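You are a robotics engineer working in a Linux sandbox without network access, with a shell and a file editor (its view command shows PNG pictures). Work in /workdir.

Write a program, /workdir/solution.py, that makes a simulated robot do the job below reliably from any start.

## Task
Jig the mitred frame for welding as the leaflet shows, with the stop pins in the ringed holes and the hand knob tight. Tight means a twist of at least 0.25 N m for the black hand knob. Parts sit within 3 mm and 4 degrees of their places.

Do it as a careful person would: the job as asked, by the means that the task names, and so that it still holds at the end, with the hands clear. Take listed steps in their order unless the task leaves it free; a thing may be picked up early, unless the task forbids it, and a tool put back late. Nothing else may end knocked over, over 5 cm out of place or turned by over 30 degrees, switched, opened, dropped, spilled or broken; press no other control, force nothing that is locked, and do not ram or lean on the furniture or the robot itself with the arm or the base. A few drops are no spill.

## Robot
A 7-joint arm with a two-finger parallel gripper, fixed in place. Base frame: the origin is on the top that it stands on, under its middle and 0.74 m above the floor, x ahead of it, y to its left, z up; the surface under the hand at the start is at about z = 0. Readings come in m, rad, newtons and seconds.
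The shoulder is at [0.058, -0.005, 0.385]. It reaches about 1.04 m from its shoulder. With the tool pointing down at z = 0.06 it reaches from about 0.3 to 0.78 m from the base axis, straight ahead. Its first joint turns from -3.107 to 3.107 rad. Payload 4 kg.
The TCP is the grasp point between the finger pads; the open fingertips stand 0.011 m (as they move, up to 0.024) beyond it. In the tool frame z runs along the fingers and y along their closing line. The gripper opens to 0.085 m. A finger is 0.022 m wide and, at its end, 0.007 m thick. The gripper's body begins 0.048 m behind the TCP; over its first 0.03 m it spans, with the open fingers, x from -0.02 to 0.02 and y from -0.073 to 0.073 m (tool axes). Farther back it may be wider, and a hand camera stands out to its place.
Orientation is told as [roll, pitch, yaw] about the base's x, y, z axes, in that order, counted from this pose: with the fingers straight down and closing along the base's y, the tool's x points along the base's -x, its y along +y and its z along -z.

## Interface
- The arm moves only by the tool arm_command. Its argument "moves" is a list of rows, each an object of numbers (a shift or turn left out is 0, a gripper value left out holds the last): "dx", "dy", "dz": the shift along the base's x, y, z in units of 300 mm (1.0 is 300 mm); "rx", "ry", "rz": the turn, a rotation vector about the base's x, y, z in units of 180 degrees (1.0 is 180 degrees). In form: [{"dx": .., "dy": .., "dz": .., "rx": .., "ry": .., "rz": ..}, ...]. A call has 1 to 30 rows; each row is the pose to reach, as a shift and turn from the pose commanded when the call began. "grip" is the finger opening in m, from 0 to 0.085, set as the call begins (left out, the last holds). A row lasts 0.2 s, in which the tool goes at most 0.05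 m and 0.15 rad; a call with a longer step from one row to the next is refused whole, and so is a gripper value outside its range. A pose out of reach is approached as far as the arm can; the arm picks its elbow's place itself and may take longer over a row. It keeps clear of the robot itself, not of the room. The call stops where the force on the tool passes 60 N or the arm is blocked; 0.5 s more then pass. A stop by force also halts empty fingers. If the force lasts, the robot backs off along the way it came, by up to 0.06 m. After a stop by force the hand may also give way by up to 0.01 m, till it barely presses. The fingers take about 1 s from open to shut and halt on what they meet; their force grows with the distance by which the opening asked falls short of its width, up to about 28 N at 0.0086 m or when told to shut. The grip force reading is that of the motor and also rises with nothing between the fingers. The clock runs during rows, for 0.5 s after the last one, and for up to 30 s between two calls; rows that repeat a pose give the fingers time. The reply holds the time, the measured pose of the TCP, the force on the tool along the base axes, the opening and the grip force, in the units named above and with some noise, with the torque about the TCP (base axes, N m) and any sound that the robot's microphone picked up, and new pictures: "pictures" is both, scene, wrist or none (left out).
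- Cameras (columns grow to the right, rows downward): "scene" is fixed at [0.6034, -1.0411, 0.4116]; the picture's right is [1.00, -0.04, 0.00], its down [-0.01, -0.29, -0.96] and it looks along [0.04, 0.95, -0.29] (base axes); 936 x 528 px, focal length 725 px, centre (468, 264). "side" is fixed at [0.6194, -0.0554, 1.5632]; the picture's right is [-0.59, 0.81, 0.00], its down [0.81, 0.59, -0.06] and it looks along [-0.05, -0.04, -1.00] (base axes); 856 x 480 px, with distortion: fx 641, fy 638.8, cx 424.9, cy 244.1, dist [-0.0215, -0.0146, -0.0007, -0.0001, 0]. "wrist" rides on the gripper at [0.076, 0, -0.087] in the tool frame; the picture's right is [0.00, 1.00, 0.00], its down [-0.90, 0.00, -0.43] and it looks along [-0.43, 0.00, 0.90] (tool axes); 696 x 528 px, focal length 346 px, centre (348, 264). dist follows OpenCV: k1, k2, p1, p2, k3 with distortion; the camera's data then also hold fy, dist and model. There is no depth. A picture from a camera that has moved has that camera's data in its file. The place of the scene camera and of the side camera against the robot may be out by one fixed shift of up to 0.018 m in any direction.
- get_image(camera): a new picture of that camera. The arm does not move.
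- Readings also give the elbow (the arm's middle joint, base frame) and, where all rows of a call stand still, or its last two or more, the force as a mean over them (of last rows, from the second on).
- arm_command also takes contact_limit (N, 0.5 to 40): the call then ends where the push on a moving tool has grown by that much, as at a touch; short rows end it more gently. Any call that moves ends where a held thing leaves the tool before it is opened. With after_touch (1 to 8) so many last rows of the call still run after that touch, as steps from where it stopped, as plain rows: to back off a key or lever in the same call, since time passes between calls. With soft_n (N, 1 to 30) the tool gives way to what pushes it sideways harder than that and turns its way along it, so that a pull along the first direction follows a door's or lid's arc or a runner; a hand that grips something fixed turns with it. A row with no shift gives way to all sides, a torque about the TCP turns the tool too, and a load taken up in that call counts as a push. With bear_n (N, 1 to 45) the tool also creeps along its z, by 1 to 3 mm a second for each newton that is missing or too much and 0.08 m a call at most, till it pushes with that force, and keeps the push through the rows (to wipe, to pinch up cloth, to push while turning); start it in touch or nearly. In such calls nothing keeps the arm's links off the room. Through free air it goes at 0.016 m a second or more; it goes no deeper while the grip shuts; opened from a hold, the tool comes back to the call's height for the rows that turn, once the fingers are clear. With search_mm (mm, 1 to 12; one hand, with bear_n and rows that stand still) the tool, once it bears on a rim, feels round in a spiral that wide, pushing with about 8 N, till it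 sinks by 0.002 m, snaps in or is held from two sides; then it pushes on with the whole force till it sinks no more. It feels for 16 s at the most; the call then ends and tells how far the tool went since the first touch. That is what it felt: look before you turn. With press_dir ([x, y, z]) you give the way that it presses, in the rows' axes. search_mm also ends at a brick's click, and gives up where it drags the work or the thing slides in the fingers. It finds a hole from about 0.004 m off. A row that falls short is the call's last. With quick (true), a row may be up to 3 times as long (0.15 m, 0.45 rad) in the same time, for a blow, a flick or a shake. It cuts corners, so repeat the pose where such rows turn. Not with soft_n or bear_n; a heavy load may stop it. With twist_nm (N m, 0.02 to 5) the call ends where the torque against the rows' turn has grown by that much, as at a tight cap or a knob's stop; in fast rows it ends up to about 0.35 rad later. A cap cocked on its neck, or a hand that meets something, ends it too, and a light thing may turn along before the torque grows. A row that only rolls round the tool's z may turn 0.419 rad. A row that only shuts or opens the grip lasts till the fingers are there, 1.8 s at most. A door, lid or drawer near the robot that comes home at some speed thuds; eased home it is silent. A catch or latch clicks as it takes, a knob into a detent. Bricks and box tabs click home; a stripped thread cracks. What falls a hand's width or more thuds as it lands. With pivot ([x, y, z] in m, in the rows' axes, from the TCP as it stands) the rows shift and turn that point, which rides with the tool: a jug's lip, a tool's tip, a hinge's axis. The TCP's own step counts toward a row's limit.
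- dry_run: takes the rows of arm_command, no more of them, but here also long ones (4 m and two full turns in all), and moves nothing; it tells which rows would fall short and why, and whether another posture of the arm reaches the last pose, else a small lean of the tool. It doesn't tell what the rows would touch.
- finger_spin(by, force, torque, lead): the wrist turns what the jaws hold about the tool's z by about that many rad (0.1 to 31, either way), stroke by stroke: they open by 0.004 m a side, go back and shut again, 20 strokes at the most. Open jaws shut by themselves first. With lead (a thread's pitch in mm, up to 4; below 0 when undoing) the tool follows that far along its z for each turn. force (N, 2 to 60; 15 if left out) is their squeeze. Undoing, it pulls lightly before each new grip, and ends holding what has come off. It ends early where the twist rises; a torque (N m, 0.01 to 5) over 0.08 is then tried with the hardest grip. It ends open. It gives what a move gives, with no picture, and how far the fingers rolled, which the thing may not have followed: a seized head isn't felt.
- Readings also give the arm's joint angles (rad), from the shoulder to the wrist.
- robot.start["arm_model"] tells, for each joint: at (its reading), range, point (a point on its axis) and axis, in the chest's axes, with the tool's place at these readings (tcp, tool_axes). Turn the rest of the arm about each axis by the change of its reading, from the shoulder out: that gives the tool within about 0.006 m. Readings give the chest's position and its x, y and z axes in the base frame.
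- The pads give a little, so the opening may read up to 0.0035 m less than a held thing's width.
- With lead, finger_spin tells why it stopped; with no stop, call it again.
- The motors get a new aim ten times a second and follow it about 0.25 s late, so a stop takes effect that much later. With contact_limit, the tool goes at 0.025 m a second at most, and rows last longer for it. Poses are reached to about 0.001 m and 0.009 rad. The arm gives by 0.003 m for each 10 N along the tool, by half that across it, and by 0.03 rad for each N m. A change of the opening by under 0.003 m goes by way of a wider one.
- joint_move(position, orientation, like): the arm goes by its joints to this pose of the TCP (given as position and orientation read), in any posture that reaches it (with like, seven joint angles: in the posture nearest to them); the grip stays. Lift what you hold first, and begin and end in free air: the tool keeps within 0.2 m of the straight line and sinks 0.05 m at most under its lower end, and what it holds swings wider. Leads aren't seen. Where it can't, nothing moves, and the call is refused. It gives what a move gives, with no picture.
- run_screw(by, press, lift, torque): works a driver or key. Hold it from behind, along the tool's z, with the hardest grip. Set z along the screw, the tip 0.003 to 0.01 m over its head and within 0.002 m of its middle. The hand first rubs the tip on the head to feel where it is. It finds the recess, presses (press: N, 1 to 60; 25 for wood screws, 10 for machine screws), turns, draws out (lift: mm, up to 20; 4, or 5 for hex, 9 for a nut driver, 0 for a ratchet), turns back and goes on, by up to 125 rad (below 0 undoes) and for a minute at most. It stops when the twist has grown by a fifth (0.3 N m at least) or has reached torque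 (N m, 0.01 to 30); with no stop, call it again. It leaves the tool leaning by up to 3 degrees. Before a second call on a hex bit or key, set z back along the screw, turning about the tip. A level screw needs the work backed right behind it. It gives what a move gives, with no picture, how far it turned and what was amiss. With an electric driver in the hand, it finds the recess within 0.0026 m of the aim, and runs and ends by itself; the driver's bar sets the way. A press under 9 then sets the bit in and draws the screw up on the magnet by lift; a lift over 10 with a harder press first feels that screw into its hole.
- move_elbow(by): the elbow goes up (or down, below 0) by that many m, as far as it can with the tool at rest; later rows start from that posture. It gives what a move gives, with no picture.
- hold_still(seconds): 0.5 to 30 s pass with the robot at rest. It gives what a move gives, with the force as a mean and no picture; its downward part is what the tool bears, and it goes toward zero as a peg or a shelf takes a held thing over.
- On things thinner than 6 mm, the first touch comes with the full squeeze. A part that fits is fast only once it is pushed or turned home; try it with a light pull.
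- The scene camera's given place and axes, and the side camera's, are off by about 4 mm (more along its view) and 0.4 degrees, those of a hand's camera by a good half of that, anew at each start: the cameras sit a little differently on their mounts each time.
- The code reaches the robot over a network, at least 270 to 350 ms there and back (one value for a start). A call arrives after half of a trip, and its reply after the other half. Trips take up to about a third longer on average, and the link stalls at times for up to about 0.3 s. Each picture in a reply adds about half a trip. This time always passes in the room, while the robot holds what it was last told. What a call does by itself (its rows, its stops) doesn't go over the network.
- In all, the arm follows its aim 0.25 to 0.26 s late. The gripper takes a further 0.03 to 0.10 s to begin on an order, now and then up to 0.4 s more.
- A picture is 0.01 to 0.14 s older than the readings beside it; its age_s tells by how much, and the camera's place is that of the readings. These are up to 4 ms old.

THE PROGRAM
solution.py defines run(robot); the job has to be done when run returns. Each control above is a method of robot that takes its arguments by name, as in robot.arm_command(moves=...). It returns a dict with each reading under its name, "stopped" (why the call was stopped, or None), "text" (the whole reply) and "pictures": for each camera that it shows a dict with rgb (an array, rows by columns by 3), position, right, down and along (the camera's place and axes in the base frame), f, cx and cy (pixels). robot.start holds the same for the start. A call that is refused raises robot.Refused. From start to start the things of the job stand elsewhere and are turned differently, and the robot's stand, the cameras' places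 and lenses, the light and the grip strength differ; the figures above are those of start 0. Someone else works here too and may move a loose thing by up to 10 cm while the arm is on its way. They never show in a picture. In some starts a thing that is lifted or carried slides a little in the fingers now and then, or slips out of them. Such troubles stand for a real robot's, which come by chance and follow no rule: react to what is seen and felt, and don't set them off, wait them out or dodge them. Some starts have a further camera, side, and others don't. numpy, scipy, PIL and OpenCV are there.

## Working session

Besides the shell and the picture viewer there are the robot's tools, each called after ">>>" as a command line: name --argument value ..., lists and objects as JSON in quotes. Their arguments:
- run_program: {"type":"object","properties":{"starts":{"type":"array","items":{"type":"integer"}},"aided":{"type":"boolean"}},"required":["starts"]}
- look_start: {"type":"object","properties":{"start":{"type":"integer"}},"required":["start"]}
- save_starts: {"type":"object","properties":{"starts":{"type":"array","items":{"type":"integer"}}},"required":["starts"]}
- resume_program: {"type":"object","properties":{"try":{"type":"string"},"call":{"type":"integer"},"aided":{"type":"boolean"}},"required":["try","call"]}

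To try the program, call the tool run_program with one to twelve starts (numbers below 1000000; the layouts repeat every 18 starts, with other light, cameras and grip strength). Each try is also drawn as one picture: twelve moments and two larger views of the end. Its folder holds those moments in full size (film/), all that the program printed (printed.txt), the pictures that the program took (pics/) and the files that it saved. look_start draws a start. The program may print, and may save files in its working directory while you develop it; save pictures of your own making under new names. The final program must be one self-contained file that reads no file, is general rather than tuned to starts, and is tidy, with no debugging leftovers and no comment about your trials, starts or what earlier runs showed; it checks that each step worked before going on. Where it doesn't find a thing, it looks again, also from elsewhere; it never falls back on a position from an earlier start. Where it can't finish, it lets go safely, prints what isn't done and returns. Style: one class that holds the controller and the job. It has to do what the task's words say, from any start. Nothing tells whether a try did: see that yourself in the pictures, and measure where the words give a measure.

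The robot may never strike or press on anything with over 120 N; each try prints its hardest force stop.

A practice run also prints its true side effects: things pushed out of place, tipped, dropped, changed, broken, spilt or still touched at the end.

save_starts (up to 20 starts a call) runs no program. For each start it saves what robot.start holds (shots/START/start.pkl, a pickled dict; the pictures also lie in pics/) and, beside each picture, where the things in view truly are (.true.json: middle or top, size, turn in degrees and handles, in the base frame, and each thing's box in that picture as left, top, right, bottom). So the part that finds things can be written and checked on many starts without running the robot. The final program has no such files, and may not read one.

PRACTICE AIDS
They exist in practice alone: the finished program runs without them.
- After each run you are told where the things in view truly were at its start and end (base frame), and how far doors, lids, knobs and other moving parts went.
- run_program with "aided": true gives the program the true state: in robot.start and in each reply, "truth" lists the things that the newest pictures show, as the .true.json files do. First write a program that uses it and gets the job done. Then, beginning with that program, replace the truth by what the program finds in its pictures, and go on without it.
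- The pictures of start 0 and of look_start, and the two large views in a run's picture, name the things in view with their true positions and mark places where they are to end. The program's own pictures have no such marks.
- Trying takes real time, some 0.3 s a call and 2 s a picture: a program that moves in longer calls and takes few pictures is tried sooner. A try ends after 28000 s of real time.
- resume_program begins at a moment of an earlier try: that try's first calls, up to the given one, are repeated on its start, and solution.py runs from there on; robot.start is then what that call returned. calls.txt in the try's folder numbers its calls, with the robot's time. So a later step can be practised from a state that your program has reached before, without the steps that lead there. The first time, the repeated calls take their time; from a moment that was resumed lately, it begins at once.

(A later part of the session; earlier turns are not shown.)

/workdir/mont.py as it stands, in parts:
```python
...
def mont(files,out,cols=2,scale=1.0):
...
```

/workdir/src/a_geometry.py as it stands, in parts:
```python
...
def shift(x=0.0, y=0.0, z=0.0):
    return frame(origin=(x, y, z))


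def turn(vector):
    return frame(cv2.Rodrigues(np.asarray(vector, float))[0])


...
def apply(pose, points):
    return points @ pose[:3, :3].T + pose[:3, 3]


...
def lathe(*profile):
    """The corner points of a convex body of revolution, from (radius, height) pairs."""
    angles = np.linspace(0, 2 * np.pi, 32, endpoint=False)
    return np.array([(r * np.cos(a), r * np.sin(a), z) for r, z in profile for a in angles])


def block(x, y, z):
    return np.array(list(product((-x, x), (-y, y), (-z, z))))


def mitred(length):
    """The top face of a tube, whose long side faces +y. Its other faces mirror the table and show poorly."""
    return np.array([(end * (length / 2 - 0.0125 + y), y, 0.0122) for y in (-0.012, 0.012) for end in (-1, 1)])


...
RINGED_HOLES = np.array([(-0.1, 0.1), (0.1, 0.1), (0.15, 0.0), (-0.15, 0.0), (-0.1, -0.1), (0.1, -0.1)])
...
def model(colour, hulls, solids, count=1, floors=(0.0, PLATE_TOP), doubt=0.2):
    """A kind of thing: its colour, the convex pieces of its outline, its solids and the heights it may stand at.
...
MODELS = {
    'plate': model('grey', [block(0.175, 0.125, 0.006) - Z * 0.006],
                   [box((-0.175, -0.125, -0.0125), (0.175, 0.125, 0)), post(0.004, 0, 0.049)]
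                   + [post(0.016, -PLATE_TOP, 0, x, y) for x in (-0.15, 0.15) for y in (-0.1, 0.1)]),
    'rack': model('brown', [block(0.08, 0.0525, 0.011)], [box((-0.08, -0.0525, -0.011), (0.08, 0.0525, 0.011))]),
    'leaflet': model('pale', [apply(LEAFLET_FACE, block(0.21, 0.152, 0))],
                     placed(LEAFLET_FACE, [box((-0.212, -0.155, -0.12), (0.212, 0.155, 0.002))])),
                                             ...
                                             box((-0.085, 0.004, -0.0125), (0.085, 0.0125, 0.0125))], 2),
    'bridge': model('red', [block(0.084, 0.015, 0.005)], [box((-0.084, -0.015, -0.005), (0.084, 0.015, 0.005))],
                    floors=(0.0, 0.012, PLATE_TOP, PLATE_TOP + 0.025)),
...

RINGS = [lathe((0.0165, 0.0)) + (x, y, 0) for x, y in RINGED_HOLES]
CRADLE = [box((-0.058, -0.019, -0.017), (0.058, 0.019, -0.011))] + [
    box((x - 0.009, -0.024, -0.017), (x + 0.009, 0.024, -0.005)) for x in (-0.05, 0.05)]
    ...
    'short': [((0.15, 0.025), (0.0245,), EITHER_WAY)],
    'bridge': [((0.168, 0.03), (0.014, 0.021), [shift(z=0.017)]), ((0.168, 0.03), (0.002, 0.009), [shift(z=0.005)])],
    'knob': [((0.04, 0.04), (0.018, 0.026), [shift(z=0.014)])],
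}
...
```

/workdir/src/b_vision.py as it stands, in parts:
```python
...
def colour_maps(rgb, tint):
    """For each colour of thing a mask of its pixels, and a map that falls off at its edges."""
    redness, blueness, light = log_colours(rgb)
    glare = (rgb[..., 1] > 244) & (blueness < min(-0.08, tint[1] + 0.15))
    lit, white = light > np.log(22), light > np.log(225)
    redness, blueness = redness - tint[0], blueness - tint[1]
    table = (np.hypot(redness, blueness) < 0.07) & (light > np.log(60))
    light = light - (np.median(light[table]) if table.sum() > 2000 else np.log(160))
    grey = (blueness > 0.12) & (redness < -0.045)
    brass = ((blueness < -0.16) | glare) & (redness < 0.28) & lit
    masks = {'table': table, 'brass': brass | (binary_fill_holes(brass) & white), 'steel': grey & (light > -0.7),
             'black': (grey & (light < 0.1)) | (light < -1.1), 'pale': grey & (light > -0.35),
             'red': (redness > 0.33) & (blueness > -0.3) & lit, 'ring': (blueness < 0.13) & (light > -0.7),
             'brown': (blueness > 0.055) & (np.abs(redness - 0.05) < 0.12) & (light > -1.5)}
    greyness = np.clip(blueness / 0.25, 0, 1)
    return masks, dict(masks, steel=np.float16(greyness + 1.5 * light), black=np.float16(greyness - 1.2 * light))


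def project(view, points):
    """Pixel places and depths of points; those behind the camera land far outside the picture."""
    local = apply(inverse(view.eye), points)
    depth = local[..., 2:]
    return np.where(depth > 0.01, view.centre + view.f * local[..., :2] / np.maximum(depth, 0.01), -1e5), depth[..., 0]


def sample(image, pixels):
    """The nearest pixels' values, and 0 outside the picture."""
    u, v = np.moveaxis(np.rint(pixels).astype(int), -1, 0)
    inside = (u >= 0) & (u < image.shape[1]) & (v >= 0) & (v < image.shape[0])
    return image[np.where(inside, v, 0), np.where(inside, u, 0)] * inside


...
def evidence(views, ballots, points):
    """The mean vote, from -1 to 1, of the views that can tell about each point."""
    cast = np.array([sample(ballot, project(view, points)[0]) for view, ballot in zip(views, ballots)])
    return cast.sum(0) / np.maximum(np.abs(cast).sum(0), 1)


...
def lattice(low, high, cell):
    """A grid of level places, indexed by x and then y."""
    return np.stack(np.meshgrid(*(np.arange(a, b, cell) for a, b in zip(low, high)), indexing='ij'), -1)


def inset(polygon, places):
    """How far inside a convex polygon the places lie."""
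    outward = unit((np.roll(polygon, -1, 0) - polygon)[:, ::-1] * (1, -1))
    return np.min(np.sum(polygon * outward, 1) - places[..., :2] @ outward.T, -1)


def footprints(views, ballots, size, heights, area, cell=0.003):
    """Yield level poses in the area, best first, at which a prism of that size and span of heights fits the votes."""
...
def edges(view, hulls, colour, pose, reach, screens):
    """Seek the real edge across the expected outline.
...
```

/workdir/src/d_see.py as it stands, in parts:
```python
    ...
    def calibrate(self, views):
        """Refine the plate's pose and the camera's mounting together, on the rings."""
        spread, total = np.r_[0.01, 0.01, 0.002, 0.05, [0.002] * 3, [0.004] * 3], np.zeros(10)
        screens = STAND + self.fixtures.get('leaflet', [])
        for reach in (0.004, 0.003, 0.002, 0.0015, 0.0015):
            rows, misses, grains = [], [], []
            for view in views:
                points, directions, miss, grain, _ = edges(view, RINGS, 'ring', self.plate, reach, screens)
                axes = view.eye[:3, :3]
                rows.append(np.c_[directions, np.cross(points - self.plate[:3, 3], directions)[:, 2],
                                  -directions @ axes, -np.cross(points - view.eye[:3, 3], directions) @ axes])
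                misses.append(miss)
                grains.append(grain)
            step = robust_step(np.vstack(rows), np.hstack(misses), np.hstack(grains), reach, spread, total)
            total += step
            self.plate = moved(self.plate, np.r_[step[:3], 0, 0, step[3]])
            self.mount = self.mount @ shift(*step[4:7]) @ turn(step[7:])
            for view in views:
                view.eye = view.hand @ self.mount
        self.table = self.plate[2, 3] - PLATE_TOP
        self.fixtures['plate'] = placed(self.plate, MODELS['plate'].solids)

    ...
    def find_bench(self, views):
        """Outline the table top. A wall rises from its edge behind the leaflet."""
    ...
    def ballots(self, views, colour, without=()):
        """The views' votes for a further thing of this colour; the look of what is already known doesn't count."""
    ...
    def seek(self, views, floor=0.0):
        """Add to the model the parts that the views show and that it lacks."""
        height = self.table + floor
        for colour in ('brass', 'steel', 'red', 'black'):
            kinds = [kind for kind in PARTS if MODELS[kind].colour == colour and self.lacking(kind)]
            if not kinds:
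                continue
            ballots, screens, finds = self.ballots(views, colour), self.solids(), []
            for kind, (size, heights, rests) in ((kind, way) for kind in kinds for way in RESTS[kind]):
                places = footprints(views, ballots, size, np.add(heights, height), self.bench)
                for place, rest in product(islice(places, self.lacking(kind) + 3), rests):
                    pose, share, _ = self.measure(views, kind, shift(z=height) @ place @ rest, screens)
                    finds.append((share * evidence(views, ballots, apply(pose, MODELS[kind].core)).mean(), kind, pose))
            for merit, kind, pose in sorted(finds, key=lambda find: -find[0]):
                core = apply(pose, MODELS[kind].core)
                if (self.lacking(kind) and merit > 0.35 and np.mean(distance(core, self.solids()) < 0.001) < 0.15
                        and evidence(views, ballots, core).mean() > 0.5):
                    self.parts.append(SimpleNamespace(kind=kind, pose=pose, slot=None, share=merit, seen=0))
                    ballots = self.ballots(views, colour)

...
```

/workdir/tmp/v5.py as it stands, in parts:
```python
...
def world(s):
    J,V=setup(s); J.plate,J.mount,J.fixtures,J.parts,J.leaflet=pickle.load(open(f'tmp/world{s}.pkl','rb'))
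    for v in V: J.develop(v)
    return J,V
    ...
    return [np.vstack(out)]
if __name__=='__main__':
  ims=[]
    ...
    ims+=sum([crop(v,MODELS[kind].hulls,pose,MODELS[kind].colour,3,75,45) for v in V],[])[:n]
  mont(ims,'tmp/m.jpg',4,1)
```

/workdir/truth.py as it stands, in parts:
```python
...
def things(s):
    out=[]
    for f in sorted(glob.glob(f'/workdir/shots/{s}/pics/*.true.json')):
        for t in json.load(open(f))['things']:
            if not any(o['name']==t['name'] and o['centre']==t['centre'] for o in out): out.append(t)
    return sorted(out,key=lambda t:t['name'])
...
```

```bash
cd /workdir; cat > tmp/v6.py <<'E'
from v5 import *
def show(v,hulls,colour,pose,screens,k=4,w=60,h=40,reach=0.003,at=None):
    c=project(v,pose[:3,3] if at is None else at)[0]
    if not(0<c[0]<696 and 0<c[1]<400) or not sample(v.clear,c): return []
    im=cv2.resize((255*(v.rgb[...,::-1]/255.)**.7).astype(np.uint8),None,fx=k,fy=k,interpolation=cv2.INTER_CUBIC)
    pts,dirs,miss,grain,_=edges(v,hulls,colour,pose,reach,screens)
    for p,d,m in zip(pts,dirs,miss):
        u=np.rint((project(v,p)[0]+.5)*k-.5).astype(int); cv2.circle(im,tuple(map(int,u)),1,(0,255,0) if np.isfinite(m) else (0,0,255),-1)
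        if np.isfinite(m):
            u=np.rint((project(v,p+d*m/(d@d))[0]+.5)*k-.5).astype(int); cv2.circle(im,tuple(map(int,u)),1,(255,0,255),-1)
    im=cv2.copyMakeBorder(im,h*k,h*k,w*k,w*k,0); x,y=(c*k).astype(int)
    return [im[y:y+2*h*k,x:x+2*w*k]]
if __name__=='__main__':
  ims=[]
  for s,kind,n in ((24,'bridge',2),(24,'short',4),(19,'knob',2),(18,'knob',2),(26,'knob',2)):
    J,V=world(s); t=[t for t in things(s-18) if kind in t['name']][0]; M=MODELS[kind]
    pose=shift(*t['centre'])@turn(Z*np.radians(t['yaw'])); pose[2,3]-=0.0005*(kind=='short')
    scr=sum(J.fixtures.values(),[])
    pose,q,_=fit(V,M.hulls,M.colour,pose,LEVEL,0.005,scr); print(s,kind,q,(pose[:3,3]-t['centre'])*1000)
    ims+=sum([show(v,M.hulls,M.colour,pose,scr,4,58,36) for v in V],[])[:n]
  mont(ims,'tmp/m.jpg',4,1)
E
python3 tmp/v6.py
```

```text
24 bridge 0.677297582492026 [-0.1 -0.4 -0. ]
24 short 0.7726798953761885 [-1.3 -0.7 -0.5]
19 knob 0.6904626875545148 [-0.9 -1.1 -0. ]
18 knob 0.6967535035769552 [-0.2 -0.6  0. ]
26 knob 0.7583736895147664 [ 0.6  0.6 -0. ]
```

View /workdir/tmp/m.jpg

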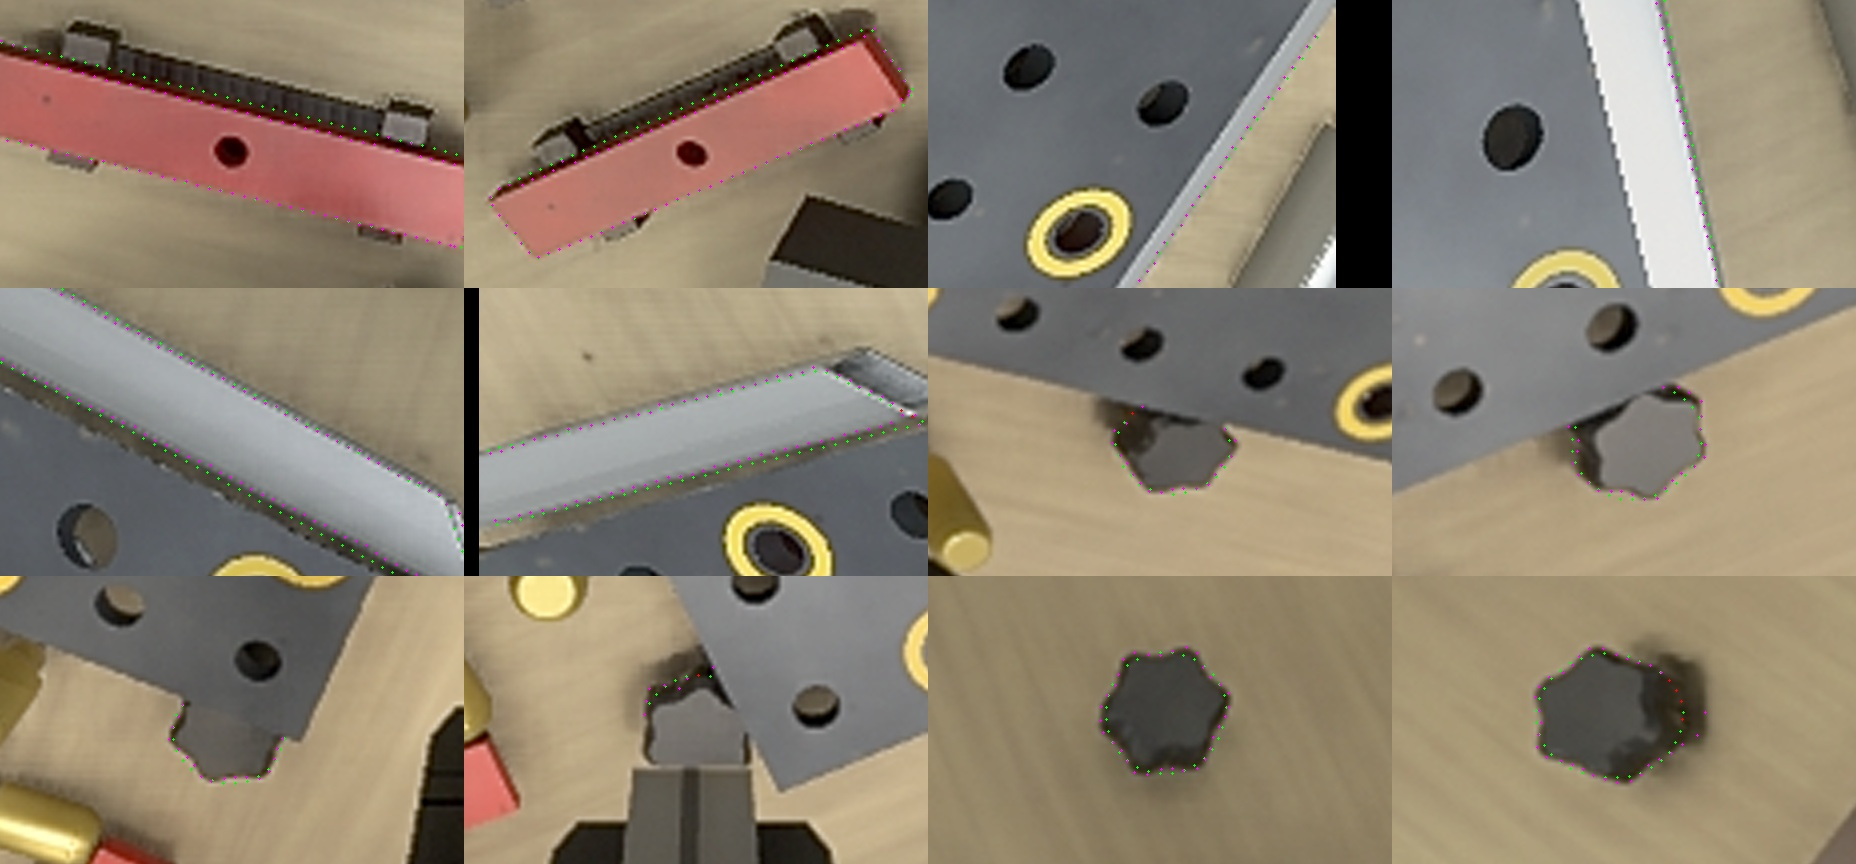

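```bash
cd /workdir; python3 - <<'E'
s=open('src/a_geometry.py').read()
s=s.replace("y, 0.0122) for y in (-0.012, 0.012)","y, 0.0123) for y in (-0.0113, 0.0113)")
s=s.replace("[block(0.084, 0.015, 0.005)]","[face(0.084, 0.015, 0.005)]")
s=s.replace('''def block(x, y, z):
    return np.array(list(product((-x, x), (-y, y), (-z, z))))
''','''def face(x, y, z):
    """The corners of a level rectangle at height z."""
    return np.array(list(product((-x, x), (-y, y), [z])))
''')
s=s.replace("[block(0.08, 0.0525, 0.011)]","[np.r_[face(0.08, 0.0525, 0.011), face(0.08, 0.0525, -0.011)]]").replace("block(0.21, 0.152, 0)","face(0.21, 0.152, 0)")
s=s.replace(''''plate': model('grey', [block(0.175, 0.125, 0.006) - Z * 0.006],''',''''plate': model('ring', [lathe((0.0165, 0.0)) + (x, y, 0) for x, y in RINGED_HOLES],''')
s=s.replace("RINGS = [lathe((0.0165, 0.0)) + (x, y, 0) for x, y in RINGED_HOLES]\n","")
s=s.replace("(0.014, 0.021), [shift(z=0.017)]), ((0.168, 0.03), (0.002, 0.009)","(0.0215,), [shift(z=0.017)]), ((0.168, 0.03), (0.0095,)")
s=s.replace("(0.018, 0.026), [shift(z=0.014)]","(0.026,), [shift(z=0.014)]")
open('src/a_geometry.py','w').write(s)
s=open('src/b_vision.py').read()
s=s.replace("'black': (grey & (light < 0.1)) | (light < -1.1)","'black': grey | (light < -1.3)")
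s=s.replace("return masks, dict(masks, steel=np.float16(greyness + 1.5 * light), black=np.float16(greyness - 1.2 * light))",
"return masks, dict(masks, steel=np.float16(greyness + 1.5 * light), black=np.float16(greyness - 1.2 * light),\n                       red=np.float16(masks['red'] * np.clip(2 + light, 0, 1.5)))")
open('src/b_vision.py','w').write(s)
s=open('src/d_see.py').read()
s=s.replace("edges(view, RINGS, 'ring'","edges(view, MODELS['plate'].hulls, 'ring'")
s=s.replace('''                    finds.append((share * evidence(views, ballots, apply(pose, MODELS[kind].core)).mean(), kind, pose))
''','''                    core = MODELS[kind].core
                    beyond = core.mean(0) + np.outer((-1.4, -1.25, 1.25, 1.4), X) * size[0] / 2
                    overrun = np.maximum(evidence(views, ballots, apply(pose, beyond)), 0).mean() * (colour == 'steel')
                    finds.append((share * evidence(views, ballots, apply(pose, core)).mean() - 0.6 * overrun, kind, pose))
''')
open('src/d_see.py','w').write(s)
E
python3 tmp/v3.py 18 19 20 21 22 23 24 25 26 | sed 's/pin([^)]*q0\.[789].) //g'
cat > tmp/v7.py <<'E'
from v5 import *
ims=[]
for s in (18,19,22,26):
    J,V=world(s); J.parts=[p for p in J.parts if p.kind!='knob']; J.find_bench(V); b=J.ballots(V,'black')
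    grid=lattice((-0.1,-0.6),(1.0,0.9),0.003); f=evidence(V,b,np.insert(grid,2,0.026,-1))
    im=np.dstack([(f*120+128).astype(np.uint8)]*3).copy(); im[inset(J.bench,grid)<0,2]=0
    for p in islice(footprints(V,b,(0.04,0.04),(0.026,),J.bench),4): cv2.circle(im,(int((p[1,3]+.6)/.003),int((p[0,3]+.1)/.003)),12,(0,0,255),1)
    ims.append(im)
mont(ims,'tmp/m.jpg',2,1.4)
E
python3 tmp/v7.py
```

```text
18 [0.1 0.2 1.  1.1 7.9]
   11 long(-0.9,-1.1,-0.9 y0.0 q0.99) long(-0.9,-0.8,-0.9 y0.4 q0.92) short(-1.4,-2.3,-0.9 y0.7 q0.89) short(-1.5,-0.8,-0.9 y-0.6 q0.84) bridge(1.0,-0.8,-0.4 y179.6 q0.99)
19 [0.1 0.3 1.  1.1 7.8]
   11 long(-0.5,-1.4,-0.4 y-0.3 q0.97) short(-0.4,-1.3,-0.4 y0.4 q0.97) short(-1.1,-1.1,-0.4 y-0.3 q0.92) long(-0.6,-1.3,-0.4 y-0.1 q0.85) bridge(1.1,-1.2,0.1 y180.0 q0.99)
20 [0.1 0.2 0.9 1.1 7.7]
   10 pin(-0.2,-2.0,-1.1 t0/7 q0.50) long(-0.1,0.5,-0.6 y-0.0 q0.94) short(-1.5,-0.4,-0.6 y-0.4 q0.89) long(-1.5,-0.4,-0.6 y-0.6 q0.85) bridge(-0.9,-0.1,-0.1 y180.0 q0.96)
21 [0.1 0.2 1.1 1.2 7.6]
   11 long(-3.2,-0.2,0.1 y-0.5 q0.92) long(-2.8,0.6,0.1 y0.3 q0.91) short(-1.9,0.2,0.1 y-0.6 q0.85) bridge(-2.0,-0.2,0.6 y-180.0 q0.99) knob(-1.3,-1.6,0.6 q0.66)
22 [0.1 0.3 1.  1.2 7.3]
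   12 short(0.3,-0.2,-0.6 y-0.3 q0.96) short(-0.1,-0.8,-0.6 y-0.2 q0.91) long(0.3,0.7,-0.6 y0.1 q0.90) long(-0.3,-0.2,-0.6 y-0.9 q0.88) bridge(0.5,-1.0,-0.1 y-179.9 q1.00) knob(489.8,561.5,-0.1 q0.44)
23 [0.1 0.2 0.8 0.9 7.9]
   11 short(-1.7,-1.2,-0.4 y-0.6 q0.92) long(-1.6,-0.8,-0.4 y-0.1 q0.91) long(-2.7,-1.5,-0.4 y0.0 q0.85) bridge(-0.1,-0.8,0.1 y179.9 q0.95) knob(1.0,-0.5,0.1 q0.68)
24 [0.1 0.2 1.  1.1 7.6]
   12 pin(0.9,-0.3,0.2 q0.46) long(-0.9,0.1,-0.3 y0.2 q0.95) short(-0.6,-0.4,-0.3 y0.1 q0.91) short(-0.6,-0.9,-0.3 y-0.0 q0.90) long(-1.0,-0.4,-0.3 y0.0 q0.89) bridge(0.1,-0.3,0.2 y-180.0 q0.99) knob(-0.3,-0.6,0.2 q0.70)
25 [0.1 0.2 1.  1.1 6.5]
   10 pin(-0.6,-0.0,0.6 q0.50) long(-1.2,1.7,0.1 y0.0 q0.94) short(-0.7,1.3,0.1 y0.5 q0.93) long(0.3,3.1,0.1 y1.2 q0.75) bridge(-0.3,0.3,0.6 y-180.0 q0.83)
26 [0.1 0.2 1.  1.1 7.6]
   10 short(0.8,1.8,0.1 y-0.1 q0.87) long(1.0,1.7,0.1 y-0.0 q0.84) long(1.4,2.4,0.1 y0.0 q0.83) bridge(0.9,0.6,0.6 y-179.9 q0.98)
```

View /workdir/tmp/m.jpg

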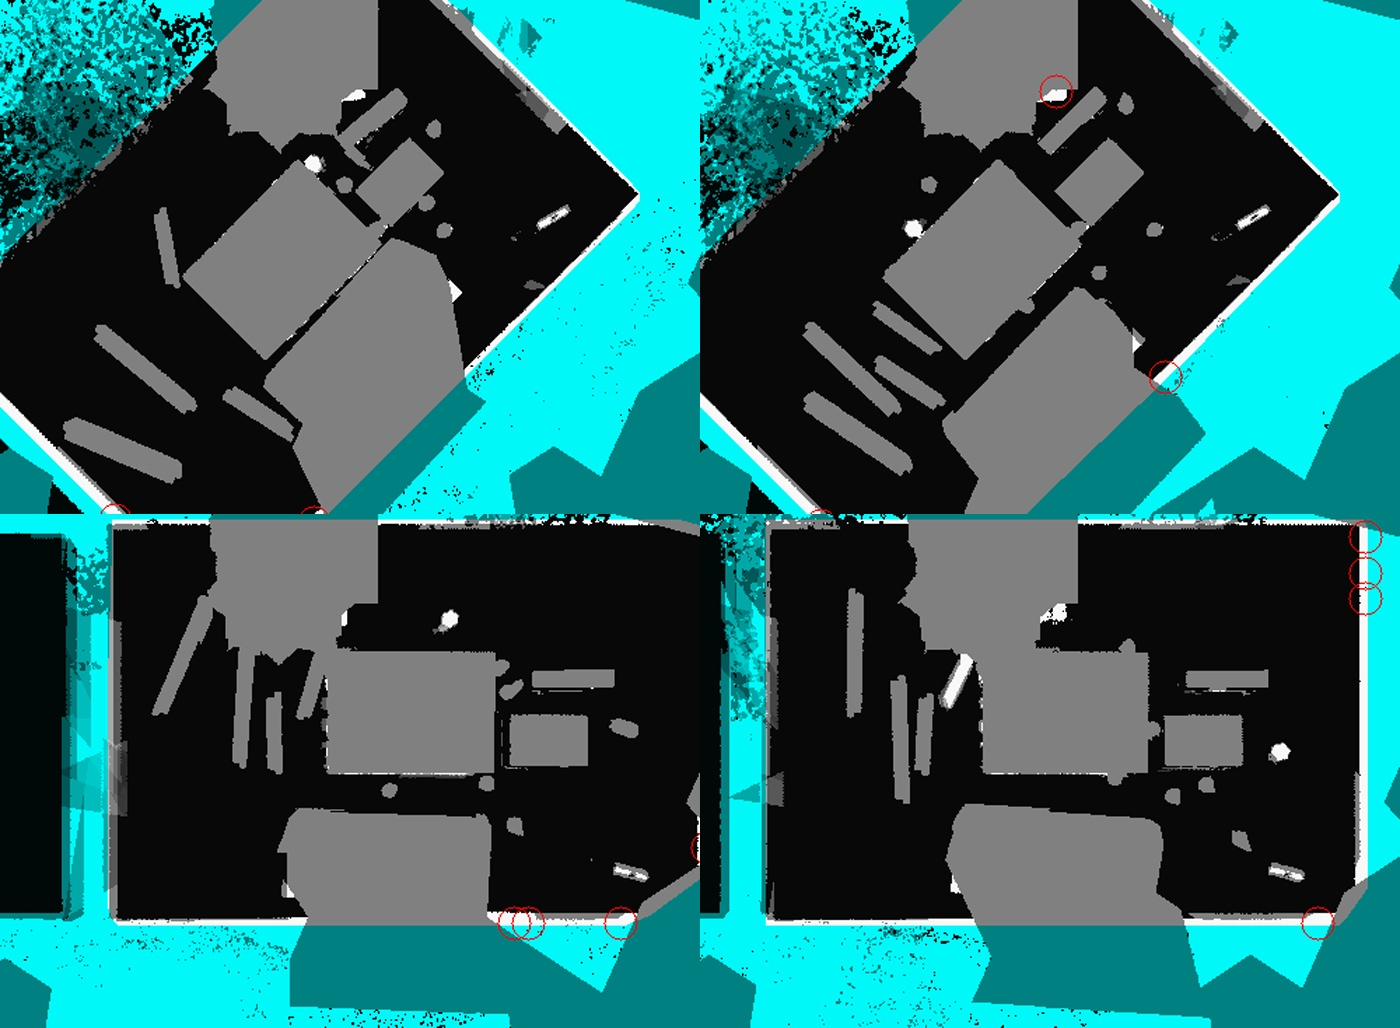

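```bash
cd /workdir && ls -la . src tmp | head -100 && wc -l src/*.py && cat src/a_geometry.py
```

```text
.:
total 68
drwxr-xr-x  9 agent agent 4096 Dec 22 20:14 .
drwxr-xr-x 22 root  root  4096 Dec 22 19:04 ..
drwxr-xr-x  2 agent agent 4096 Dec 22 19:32 __pycache__
-rw-r--r--  1 agent agent 6702 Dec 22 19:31 devlib.py
-rw-r--r--  1 agent agent  462 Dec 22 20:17 dv.py
-rw-r--r--  1 agent agent 2906 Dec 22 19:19 exp1.py
-rw-r--r--  1 agent agent  726 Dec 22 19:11 mont.py
-rw-r--r--  1 agent agent  812 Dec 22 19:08 montage.py
drwxr-xr-x  2 agent agent 4096 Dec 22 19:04 pics
drwxr-xr-x 22 agent agent 4096 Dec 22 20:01 runs
drwxr-xr-x 20 agent agent 4096 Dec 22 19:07 shots
-rw-r--r--  1 agent agent  956 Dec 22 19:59 solution.py
drwxr-xr-x  2 agent agent 4096 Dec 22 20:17 src
drwxr-xr-x  3 agent agent 4096 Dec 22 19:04 start0
drwxr-xr-x  2 agent agent 4096 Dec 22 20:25 tmp
-rw-r--r--  1 agent agent  773 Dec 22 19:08 truth.py

src:
total 48
drwxr-xr-x 2 agent agent  4096 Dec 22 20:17 .
drwxr-xr-x 9 agent agent  4096 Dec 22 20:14 ..
-rw-r--r-- 1 agent agent  9704 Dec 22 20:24 a_geometry.py
-rw-r--r-- 1 agent agent 11684 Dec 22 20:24 b_vision.py
-rw-r--r-- 1 agent agent   957 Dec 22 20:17 c_class.py
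-rw-r--r-- 1 agent agent  9287 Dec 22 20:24 d_see.py

tmp:
total 6892
drwxr-xr-x 2 agent agent   4096 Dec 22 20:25 .
drwxr-xr-x 9 agent agent   4096 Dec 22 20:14 ..
-rw-r--r-- 1 agent agent    740 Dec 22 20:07 c1.py
-rw-r--r-- 1 agent agent    796 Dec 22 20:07 c2.py
-rw-r--r-- 1 agent agent    346 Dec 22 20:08 c3.py
-rw-r--r-- 1 agent agent   1755 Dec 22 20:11 c4.py
-rw-r--r-- 1 agent agent    236 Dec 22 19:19 cal1.pkl
-rw-r--r-- 1 agent agent 310913 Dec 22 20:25 m.jpg
-rw-r--r-- 1 agent agent 474072 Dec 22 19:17 m2.jpg
-rw-r--r-- 1 agent agent 749162 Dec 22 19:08 m_scene_0.jpg
-rw-r--r-- 1 agent agent 787198 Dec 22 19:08 m_scene_1.jpg
-rw-r--r-- 1 agent agent 789623 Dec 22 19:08 m_scene_2.jpg
-rw-r--r-- 1 agent agent 628263 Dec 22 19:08 m_side_0.jpg
-rw-r--r-- 1 agent agent 686638 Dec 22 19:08 m_side_1.jpg
-rw-r--r-- 1 agent agent 635900 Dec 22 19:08 m_side_2.jpg
-rw-r--r-- 1 agent agent 622981 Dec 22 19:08 m_wrist_0.jpg
-rw-r--r-- 1 agent agent 591875 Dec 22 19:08 m_wrist_1.jpg
-rw-r--r-- 1 agent agent 628854 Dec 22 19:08 m_wrist_2.jpg
-rw-r--r-- 1 agent agent   1373 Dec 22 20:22 v1.py
-rw-r--r-- 1 agent agent    590 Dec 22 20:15 v2.py
-rw-r--r-- 1 agent agent   1391 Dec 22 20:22 v3.py
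-rw-r--r-- 1 agent agent    552 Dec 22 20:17 v4.py
-rw-r--r-- 1 agent agent   1224 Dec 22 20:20 v5.py
-rw-r--r-- 1 agent agent   1383 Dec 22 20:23 v6.py
-rw-r--r-- 1 agent agent    525 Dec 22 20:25 v7.py
-rw-r--r-- 1 agent agent   6361 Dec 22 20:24 world18.pkl
-rw-r--r-- 1 agent agent   6361 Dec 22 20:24 world19.pkl
-rw-r--r-- 1 agent agent   6142 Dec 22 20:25 world20.pkl
-rw-r--r-- 1 agent agent   6363 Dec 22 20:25 world21.pkl
-rw-r--r-- 1 agent agent   6582 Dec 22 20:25 world22.pkl
-rw-r--r-- 1 agent agent   6363 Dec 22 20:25 world23.pkl
-rw-r--r-- 1 agent agent   6582 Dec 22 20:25 world24.pkl
-rw-r--r-- 1 agent agent   6142 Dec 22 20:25 world25.pkl
-rw-r--r-- 1 agent agent   6142 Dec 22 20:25 world26.pkl
  214 src/a_geometry.py
  215 src/b_vision.py
   30 src/c_class.py
  145 src/d_see.py
  604 total
"""Jig a mitred frame for welding: six stop pins, four tubes, the clamp bridge and the hand knob.

Everything is found with the wrist camera by fitting the outlines of the known parts. Poses are
4 x 4 matrices in the base frame, lengths are in metres. A solid is (pose, half sizes, corner radius).
"""
from itertools import islice, product
from types import SimpleNamespace

import cv2
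import numpy as np
from scipy.ndimage import binary_fill_holes, map_coordinates
from scipy.spatial.transform import Rotation

X, Y, Z = np.eye(3)


# ---------------------------------------------------------------- geometry

def frame(axes=np.eye(3), origin=(0, 0, 0)):
    pose = np.eye(4)
    pose[:3, :3], pose[:3, 3] = axes, origin
    return pose


def shift(x=0.0, y=0.0, z=0.0):
    return frame(origin=(x, y, z))


def turn(vector):
    return frame(cv2.Rodrigues(np.asarray(vector, float))[0])


def inverse(pose):
    return frame(pose[:3, :3].T, -pose[:3, :3].T @ pose[:3, 3])


def apply(pose, points):
    return points @ pose[:3, :3].T + pose[:3, 3]


def unit(vector):
    return vector / (np.linalg.norm(vector, axis=-1, keepdims=True) + 1e-12)


def difference(start, end):
    """The shift and the rotation vector, in base axes, that take one pose to the other."""
    return np.r_[end[:3, 3] - start[:3, 3], Rotation.from_matrix(end[:3, :3] @ start[:3, :3].T).as_rotvec()]


def moved(pose, step):
    """The pose after a shift and a turn about its own origin, both in base axes."""
    return frame(turn(step[3:])[:3, :3] @ pose[:3, :3], pose[:3, 3] + step[:3])


def tilt_between(a, b):
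    """The shortest rotation vector that takes direction a to direction b."""
    axis = np.cross(a, b)
    return unit(axis) * np.arctan2(np.linalg.norm(axis), a @ b)


def heading(vector):
    return np.arctan2(vector[1], vector[0])


def box(low, high, round_=False):
    half = np.abs(np.subtract(high, low)) / 2
    return shift(*np.add(low, high) / 2), half, half[0] if round_ else 0.0


def post(radius, low, high, x=0.0, y=0.0):
    return box((x - radius, y - radius, low), (x + radius, y + radius, high), True)


def placed(pose, solids):
    return [(pose @ own, half, radius) for own, half, radius in solids]


def skin(solids, spacing):
    """Points all over the surfaces of the solids."""
    points = []
    for pose, half, radius in solids:
        ticks = [np.linspace(-h, h, int(np.ceil(2 * h / spacing)) + 1) for h in half]
        grid = np.stack(np.meshgrid(*ticks), -1).reshape(-1, 3)
        grid = grid[np.isclose(np.abs(grid), half).any(1)]
        if radius:
            grid[:, :2] *= radius / np.maximum(np.hypot(grid[:, :1], grid[:, 1:2]), radius)
        points.append(apply(pose, grid))
    return np.vstack(points)


def distance(points, solids):
    """The signed distance from each point to the nearest of the solids."""
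    nearest = np.full(points.shape[:-1], np.inf)
    for pose, half, radius in solids:
        x, y, z = np.moveaxis(np.abs(apply(inverse(pose), points)) - half + (radius, radius, 0), -1, 0)
        side = np.hypot(np.maximum(x, 0), np.maximum(y, 0)) + np.minimum(np.maximum(x, y), 0) - radius
        gap = np.hypot(np.maximum(side, 0), np.maximum(z, 0)) + np.minimum(np.maximum(side, z), 0)
        nearest = np.minimum(nearest, gap)
    return nearest


def blocked(eye, points, solids):
    """Which points are hidden from the eye by one of the solids."""
    hidden = np.zeros(len(points), bool)
    for pose, half, _ in solids:
        start = apply(inverse(pose), eye)
        ray = apply(inverse(pose), points) - start + 1e-12
        a, b = (-half - start) / ray, (half - start) / ray
        enter, leave = np.minimum(a, b).max(1), np.maximum(a, b).min(1)
        hidden |= (enter < leave) & (enter < 0.995) & (leave > 0)
    return hidden


def lathe(*profile):
    """The corner points of a convex body of revolution, from (radius, height) pairs."""
    angles = np.linspace(0, 2 * np.pi, 32, endpoint=False)
    return np.array([(r * np.cos(a), r * np.sin(a), z) for r, z in profile for a in angles])


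def face(x, y, z):
    """The corners of a level rectangle at height z."""
    return np.array(list(product((-x, x), (-y, y), [z])))


def mitred(length):
    """The top face of a tube, whose long side faces +y. Its other faces mirror the table and show poorly."""
    return np.array([(end * (length / 2 - 0.0125 + y), y, 0.0123) for y in (-0.0113, 0.0113) for end in (-1, 1)])


# ---------------------------------------------------------------- the robot and the parts

SHOULDER = np.array([0.06, 0.0, 0.385])
UPPER_ARM, FOREARM, WRIST_TO_TCP = 0.4212, 0.3144, 0.3095
DOWN = np.diag([-1.0, 1.0, -1.0, 1.0])
STAND = [box((-0.095, -0.127, 0.065), (0.118, 0.218, 0.101)), post(0.12, 0.0, 0.065),
         post(0.05, 0.1, 0.44, x=0.06), post(0.045, 0.1, 0.115, -0.055, 0.173), post(0.027, 0.1, 1.0, -0.055, 0.173)]


def fingertip(opening):
    """How far the fingertips stand beyond the TCP."""
    return float(np.interp(opening, (0.025, 0.05, 0.07, 0.085), (0.024, 0.0212, 0.0165, 0.011)))


def finger_solids(opening):
    """The pads and the links that carry them, in the tool frame."""
    tip, face = fingertip(opening), opening / 2
    inner, outer = np.array([face + 0.0073, tip - 0.0435]), np.array([face + 0.0253, tip - 0.051])
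    knee = np.array([0.0553, -0.0636]) + np.array([0.0087, -0.0239]) * opening / 0.085
    solids = [box((-0.011, face, tip - 0.005), (0.011, face + 0.007, tip)),
              box((-0.011, face, tip - 0.038), (0.011, face + 0.0135, tip - 0.005))]
    for start, end, wide in ((inner, outer, 0.0135), (inner, (0.0127, -0.077), 0.0195),
                             (outer, knee, 0.0135), (knee, (0.0306, -0.0836), 0.0135)):
        link = shift(0, *start) @ turn(X * heading(end - start))
        solids += placed(link, [box((-wide, -0.006, -0.007), (wide, np.hypot(*(end - start)) + 0.006, 0.007))])
    return solids + placed(turn(Z * np.pi), solids) + [box((-0.02, -0.037, -0.078), (0.02, 0.037, -0.048))]


HAND_BODY = [box((-0.038, -0.045, -0.1), (0.038, 0.045, -0.078)), post(0.046, -0.33, -0.1),
             box((-0.056, -0.019, -0.119), (-0.033, 0.019, -0.079)), box((0.035, -0.022, -0.118), (0.1, 0.022, -0.08)),
             box((0.035, -0.046, -0.162), (0.077, 0.046, -0.14))]

PLATE_TOP = 0.042
RINGED_HOLES = np.array([(-0.1, 0.1), (0.1, 0.1), (0.15, 0.0), (-0.15, 0.0), (-0.1, -0.1), (0.1, -0.1)])
LEAFLET_FACE = shift(0, -0.021, 0.1325) @ turn(X * np.radians(60))


def model(colour, hulls, solids, count=1, floors=(0.0, PLATE_TOP), doubt=0.2):
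    """A kind of thing: its colour, the convex pieces of its outline, its solids and the heights it may stand at.

    doubt is how much better a tilted pose has to fit the pictures than a level one before it is believed.
    """
    core = np.linspace(hulls[0].mean(0), hulls[0], 10)[1:-1].reshape(-1, 3)
    return SimpleNamespace(colour=colour, hulls=hulls, solids=solids, skin=skin(solids, 0.006), core=core,
                           count=count, floors=floors, doubt=doubt)


MODELS = {
    'plate': model('ring', [lathe((0.0165, 0.0)) + (x, y, 0) for x, y in RINGED_HOLES],
                   [box((-0.175, -0.125, -0.0125), (0.175, 0.125, 0)), post(0.004, 0, 0.049)]
                   + [post(0.016, -PLATE_TOP, 0, x, y) for x in (-0.15, 0.15) for y in (-0.1, 0.1)]),
    'rack': model('brown', [np.r_[face(0.08, 0.0525, 0.011), face(0.08, 0.0525, -0.011)]], [box((-0.08, -0.0525, -0.011), (0.08, 0.0525, 0.011))]),
    'leaflet': model('pale', [apply(LEAFLET_FACE, face(0.21, 0.152, 0))],
                     placed(LEAFLET_FACE, [box((-0.212, -0.155, -0.12), (0.212, 0.155, 0.002))])),
    'pin': model('brass', [lathe((0.0125, -0.01), (0.0125, 0.025), (0.0095, 0.03)),
                           lathe((0.0068, -0.03), (0.0078, -0.029), (0.0078, -0.01))],
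                 [post(0.0125, -0.01, 0.03), post(0.0078, -0.03, -0.01)], 6, (0.0, 0.004, 0.022, PLATE_TOP), 0.06),
    'long': model('steel', [mitred(0.273)], [box((-0.124, -0.0125, -0.0125), (0.124, 0.0125, 0.0125)),
                                            box((-0.135, 0.004, -0.0125), (0.135, 0.0125, 0.0125))], 2),
    'short': model('steel', [mitred(0.173)], [box((-0.074, -0.0125, -0.0125), (0.074, 0.0125, 0.0125)),
                                             box((-0.085, 0.004, -0.0125), (0.085, 0.0125, 0.0125))], 2),
    'bridge': model('red', [face(0.084, 0.015, 0.005)], [box((-0.084, -0.015, -0.005), (0.084, 0.015, 0.005))],
                    floors=(0.0, 0.012, PLATE_TOP, PLATE_TOP + 0.025)),
    'knob': model('black', [lathe((0.019, 0.001), (0.0198, 0.004), (0.0198, 0.011), (0.018, 0.014))],
                  [post(0.0215, 0, 0.014), post(0.01, -0.014, 0)]),
}

CRADLE = [box((-0.058, -0.019, -0.017), (0.058, 0.019, -0.011))] + [
    box((x - 0.009, -0.024, -0.017), (x + 0.009, 0.024, -0.005)) for x in (-0.05, 0.05)]

# The ways in which a thing rests: its footprint, two heights that it fills, and its possible poses there.
EITHER_WAY = [shift(z=0.0125), shift(z=0.0125) @ turn(Z * np.pi)]
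RESTS = {
    'rack': [((0.16, 0.105), (0.02,), [shift(z=0.011)])],
    'pin': [((0.025, 0.025), (0.03, 0.05), [shift(z=0.03)]),
            ((0.055, 0.022), (0.009, 0.016), [pose @ turn(Y * np.pi / 2) for pose in EITHER_WAY])],
    'long': [((0.25, 0.025), (0.0245,), EITHER_WAY)],
    'short': [((0.15, 0.025), (0.0245,), EITHER_WAY)],
    'bridge': [((0.168, 0.03), (0.0215,), [shift(z=0.017)]), ((0.168, 0.03), (0.0095,), [shift(z=0.005)])],
    'knob': [((0.04, 0.04), (0.026,), [shift(z=0.014)])],
}
PARTS = ('pin', 'long', 'short', 'bridge', 'knob')
LEVEL = (0.02, 0.02, 1e-5, 1e-4, 1e-4, 0.2)
FREE = (0.02, 0.02, 0.004, 0.15, 0.15, 0.2)
```

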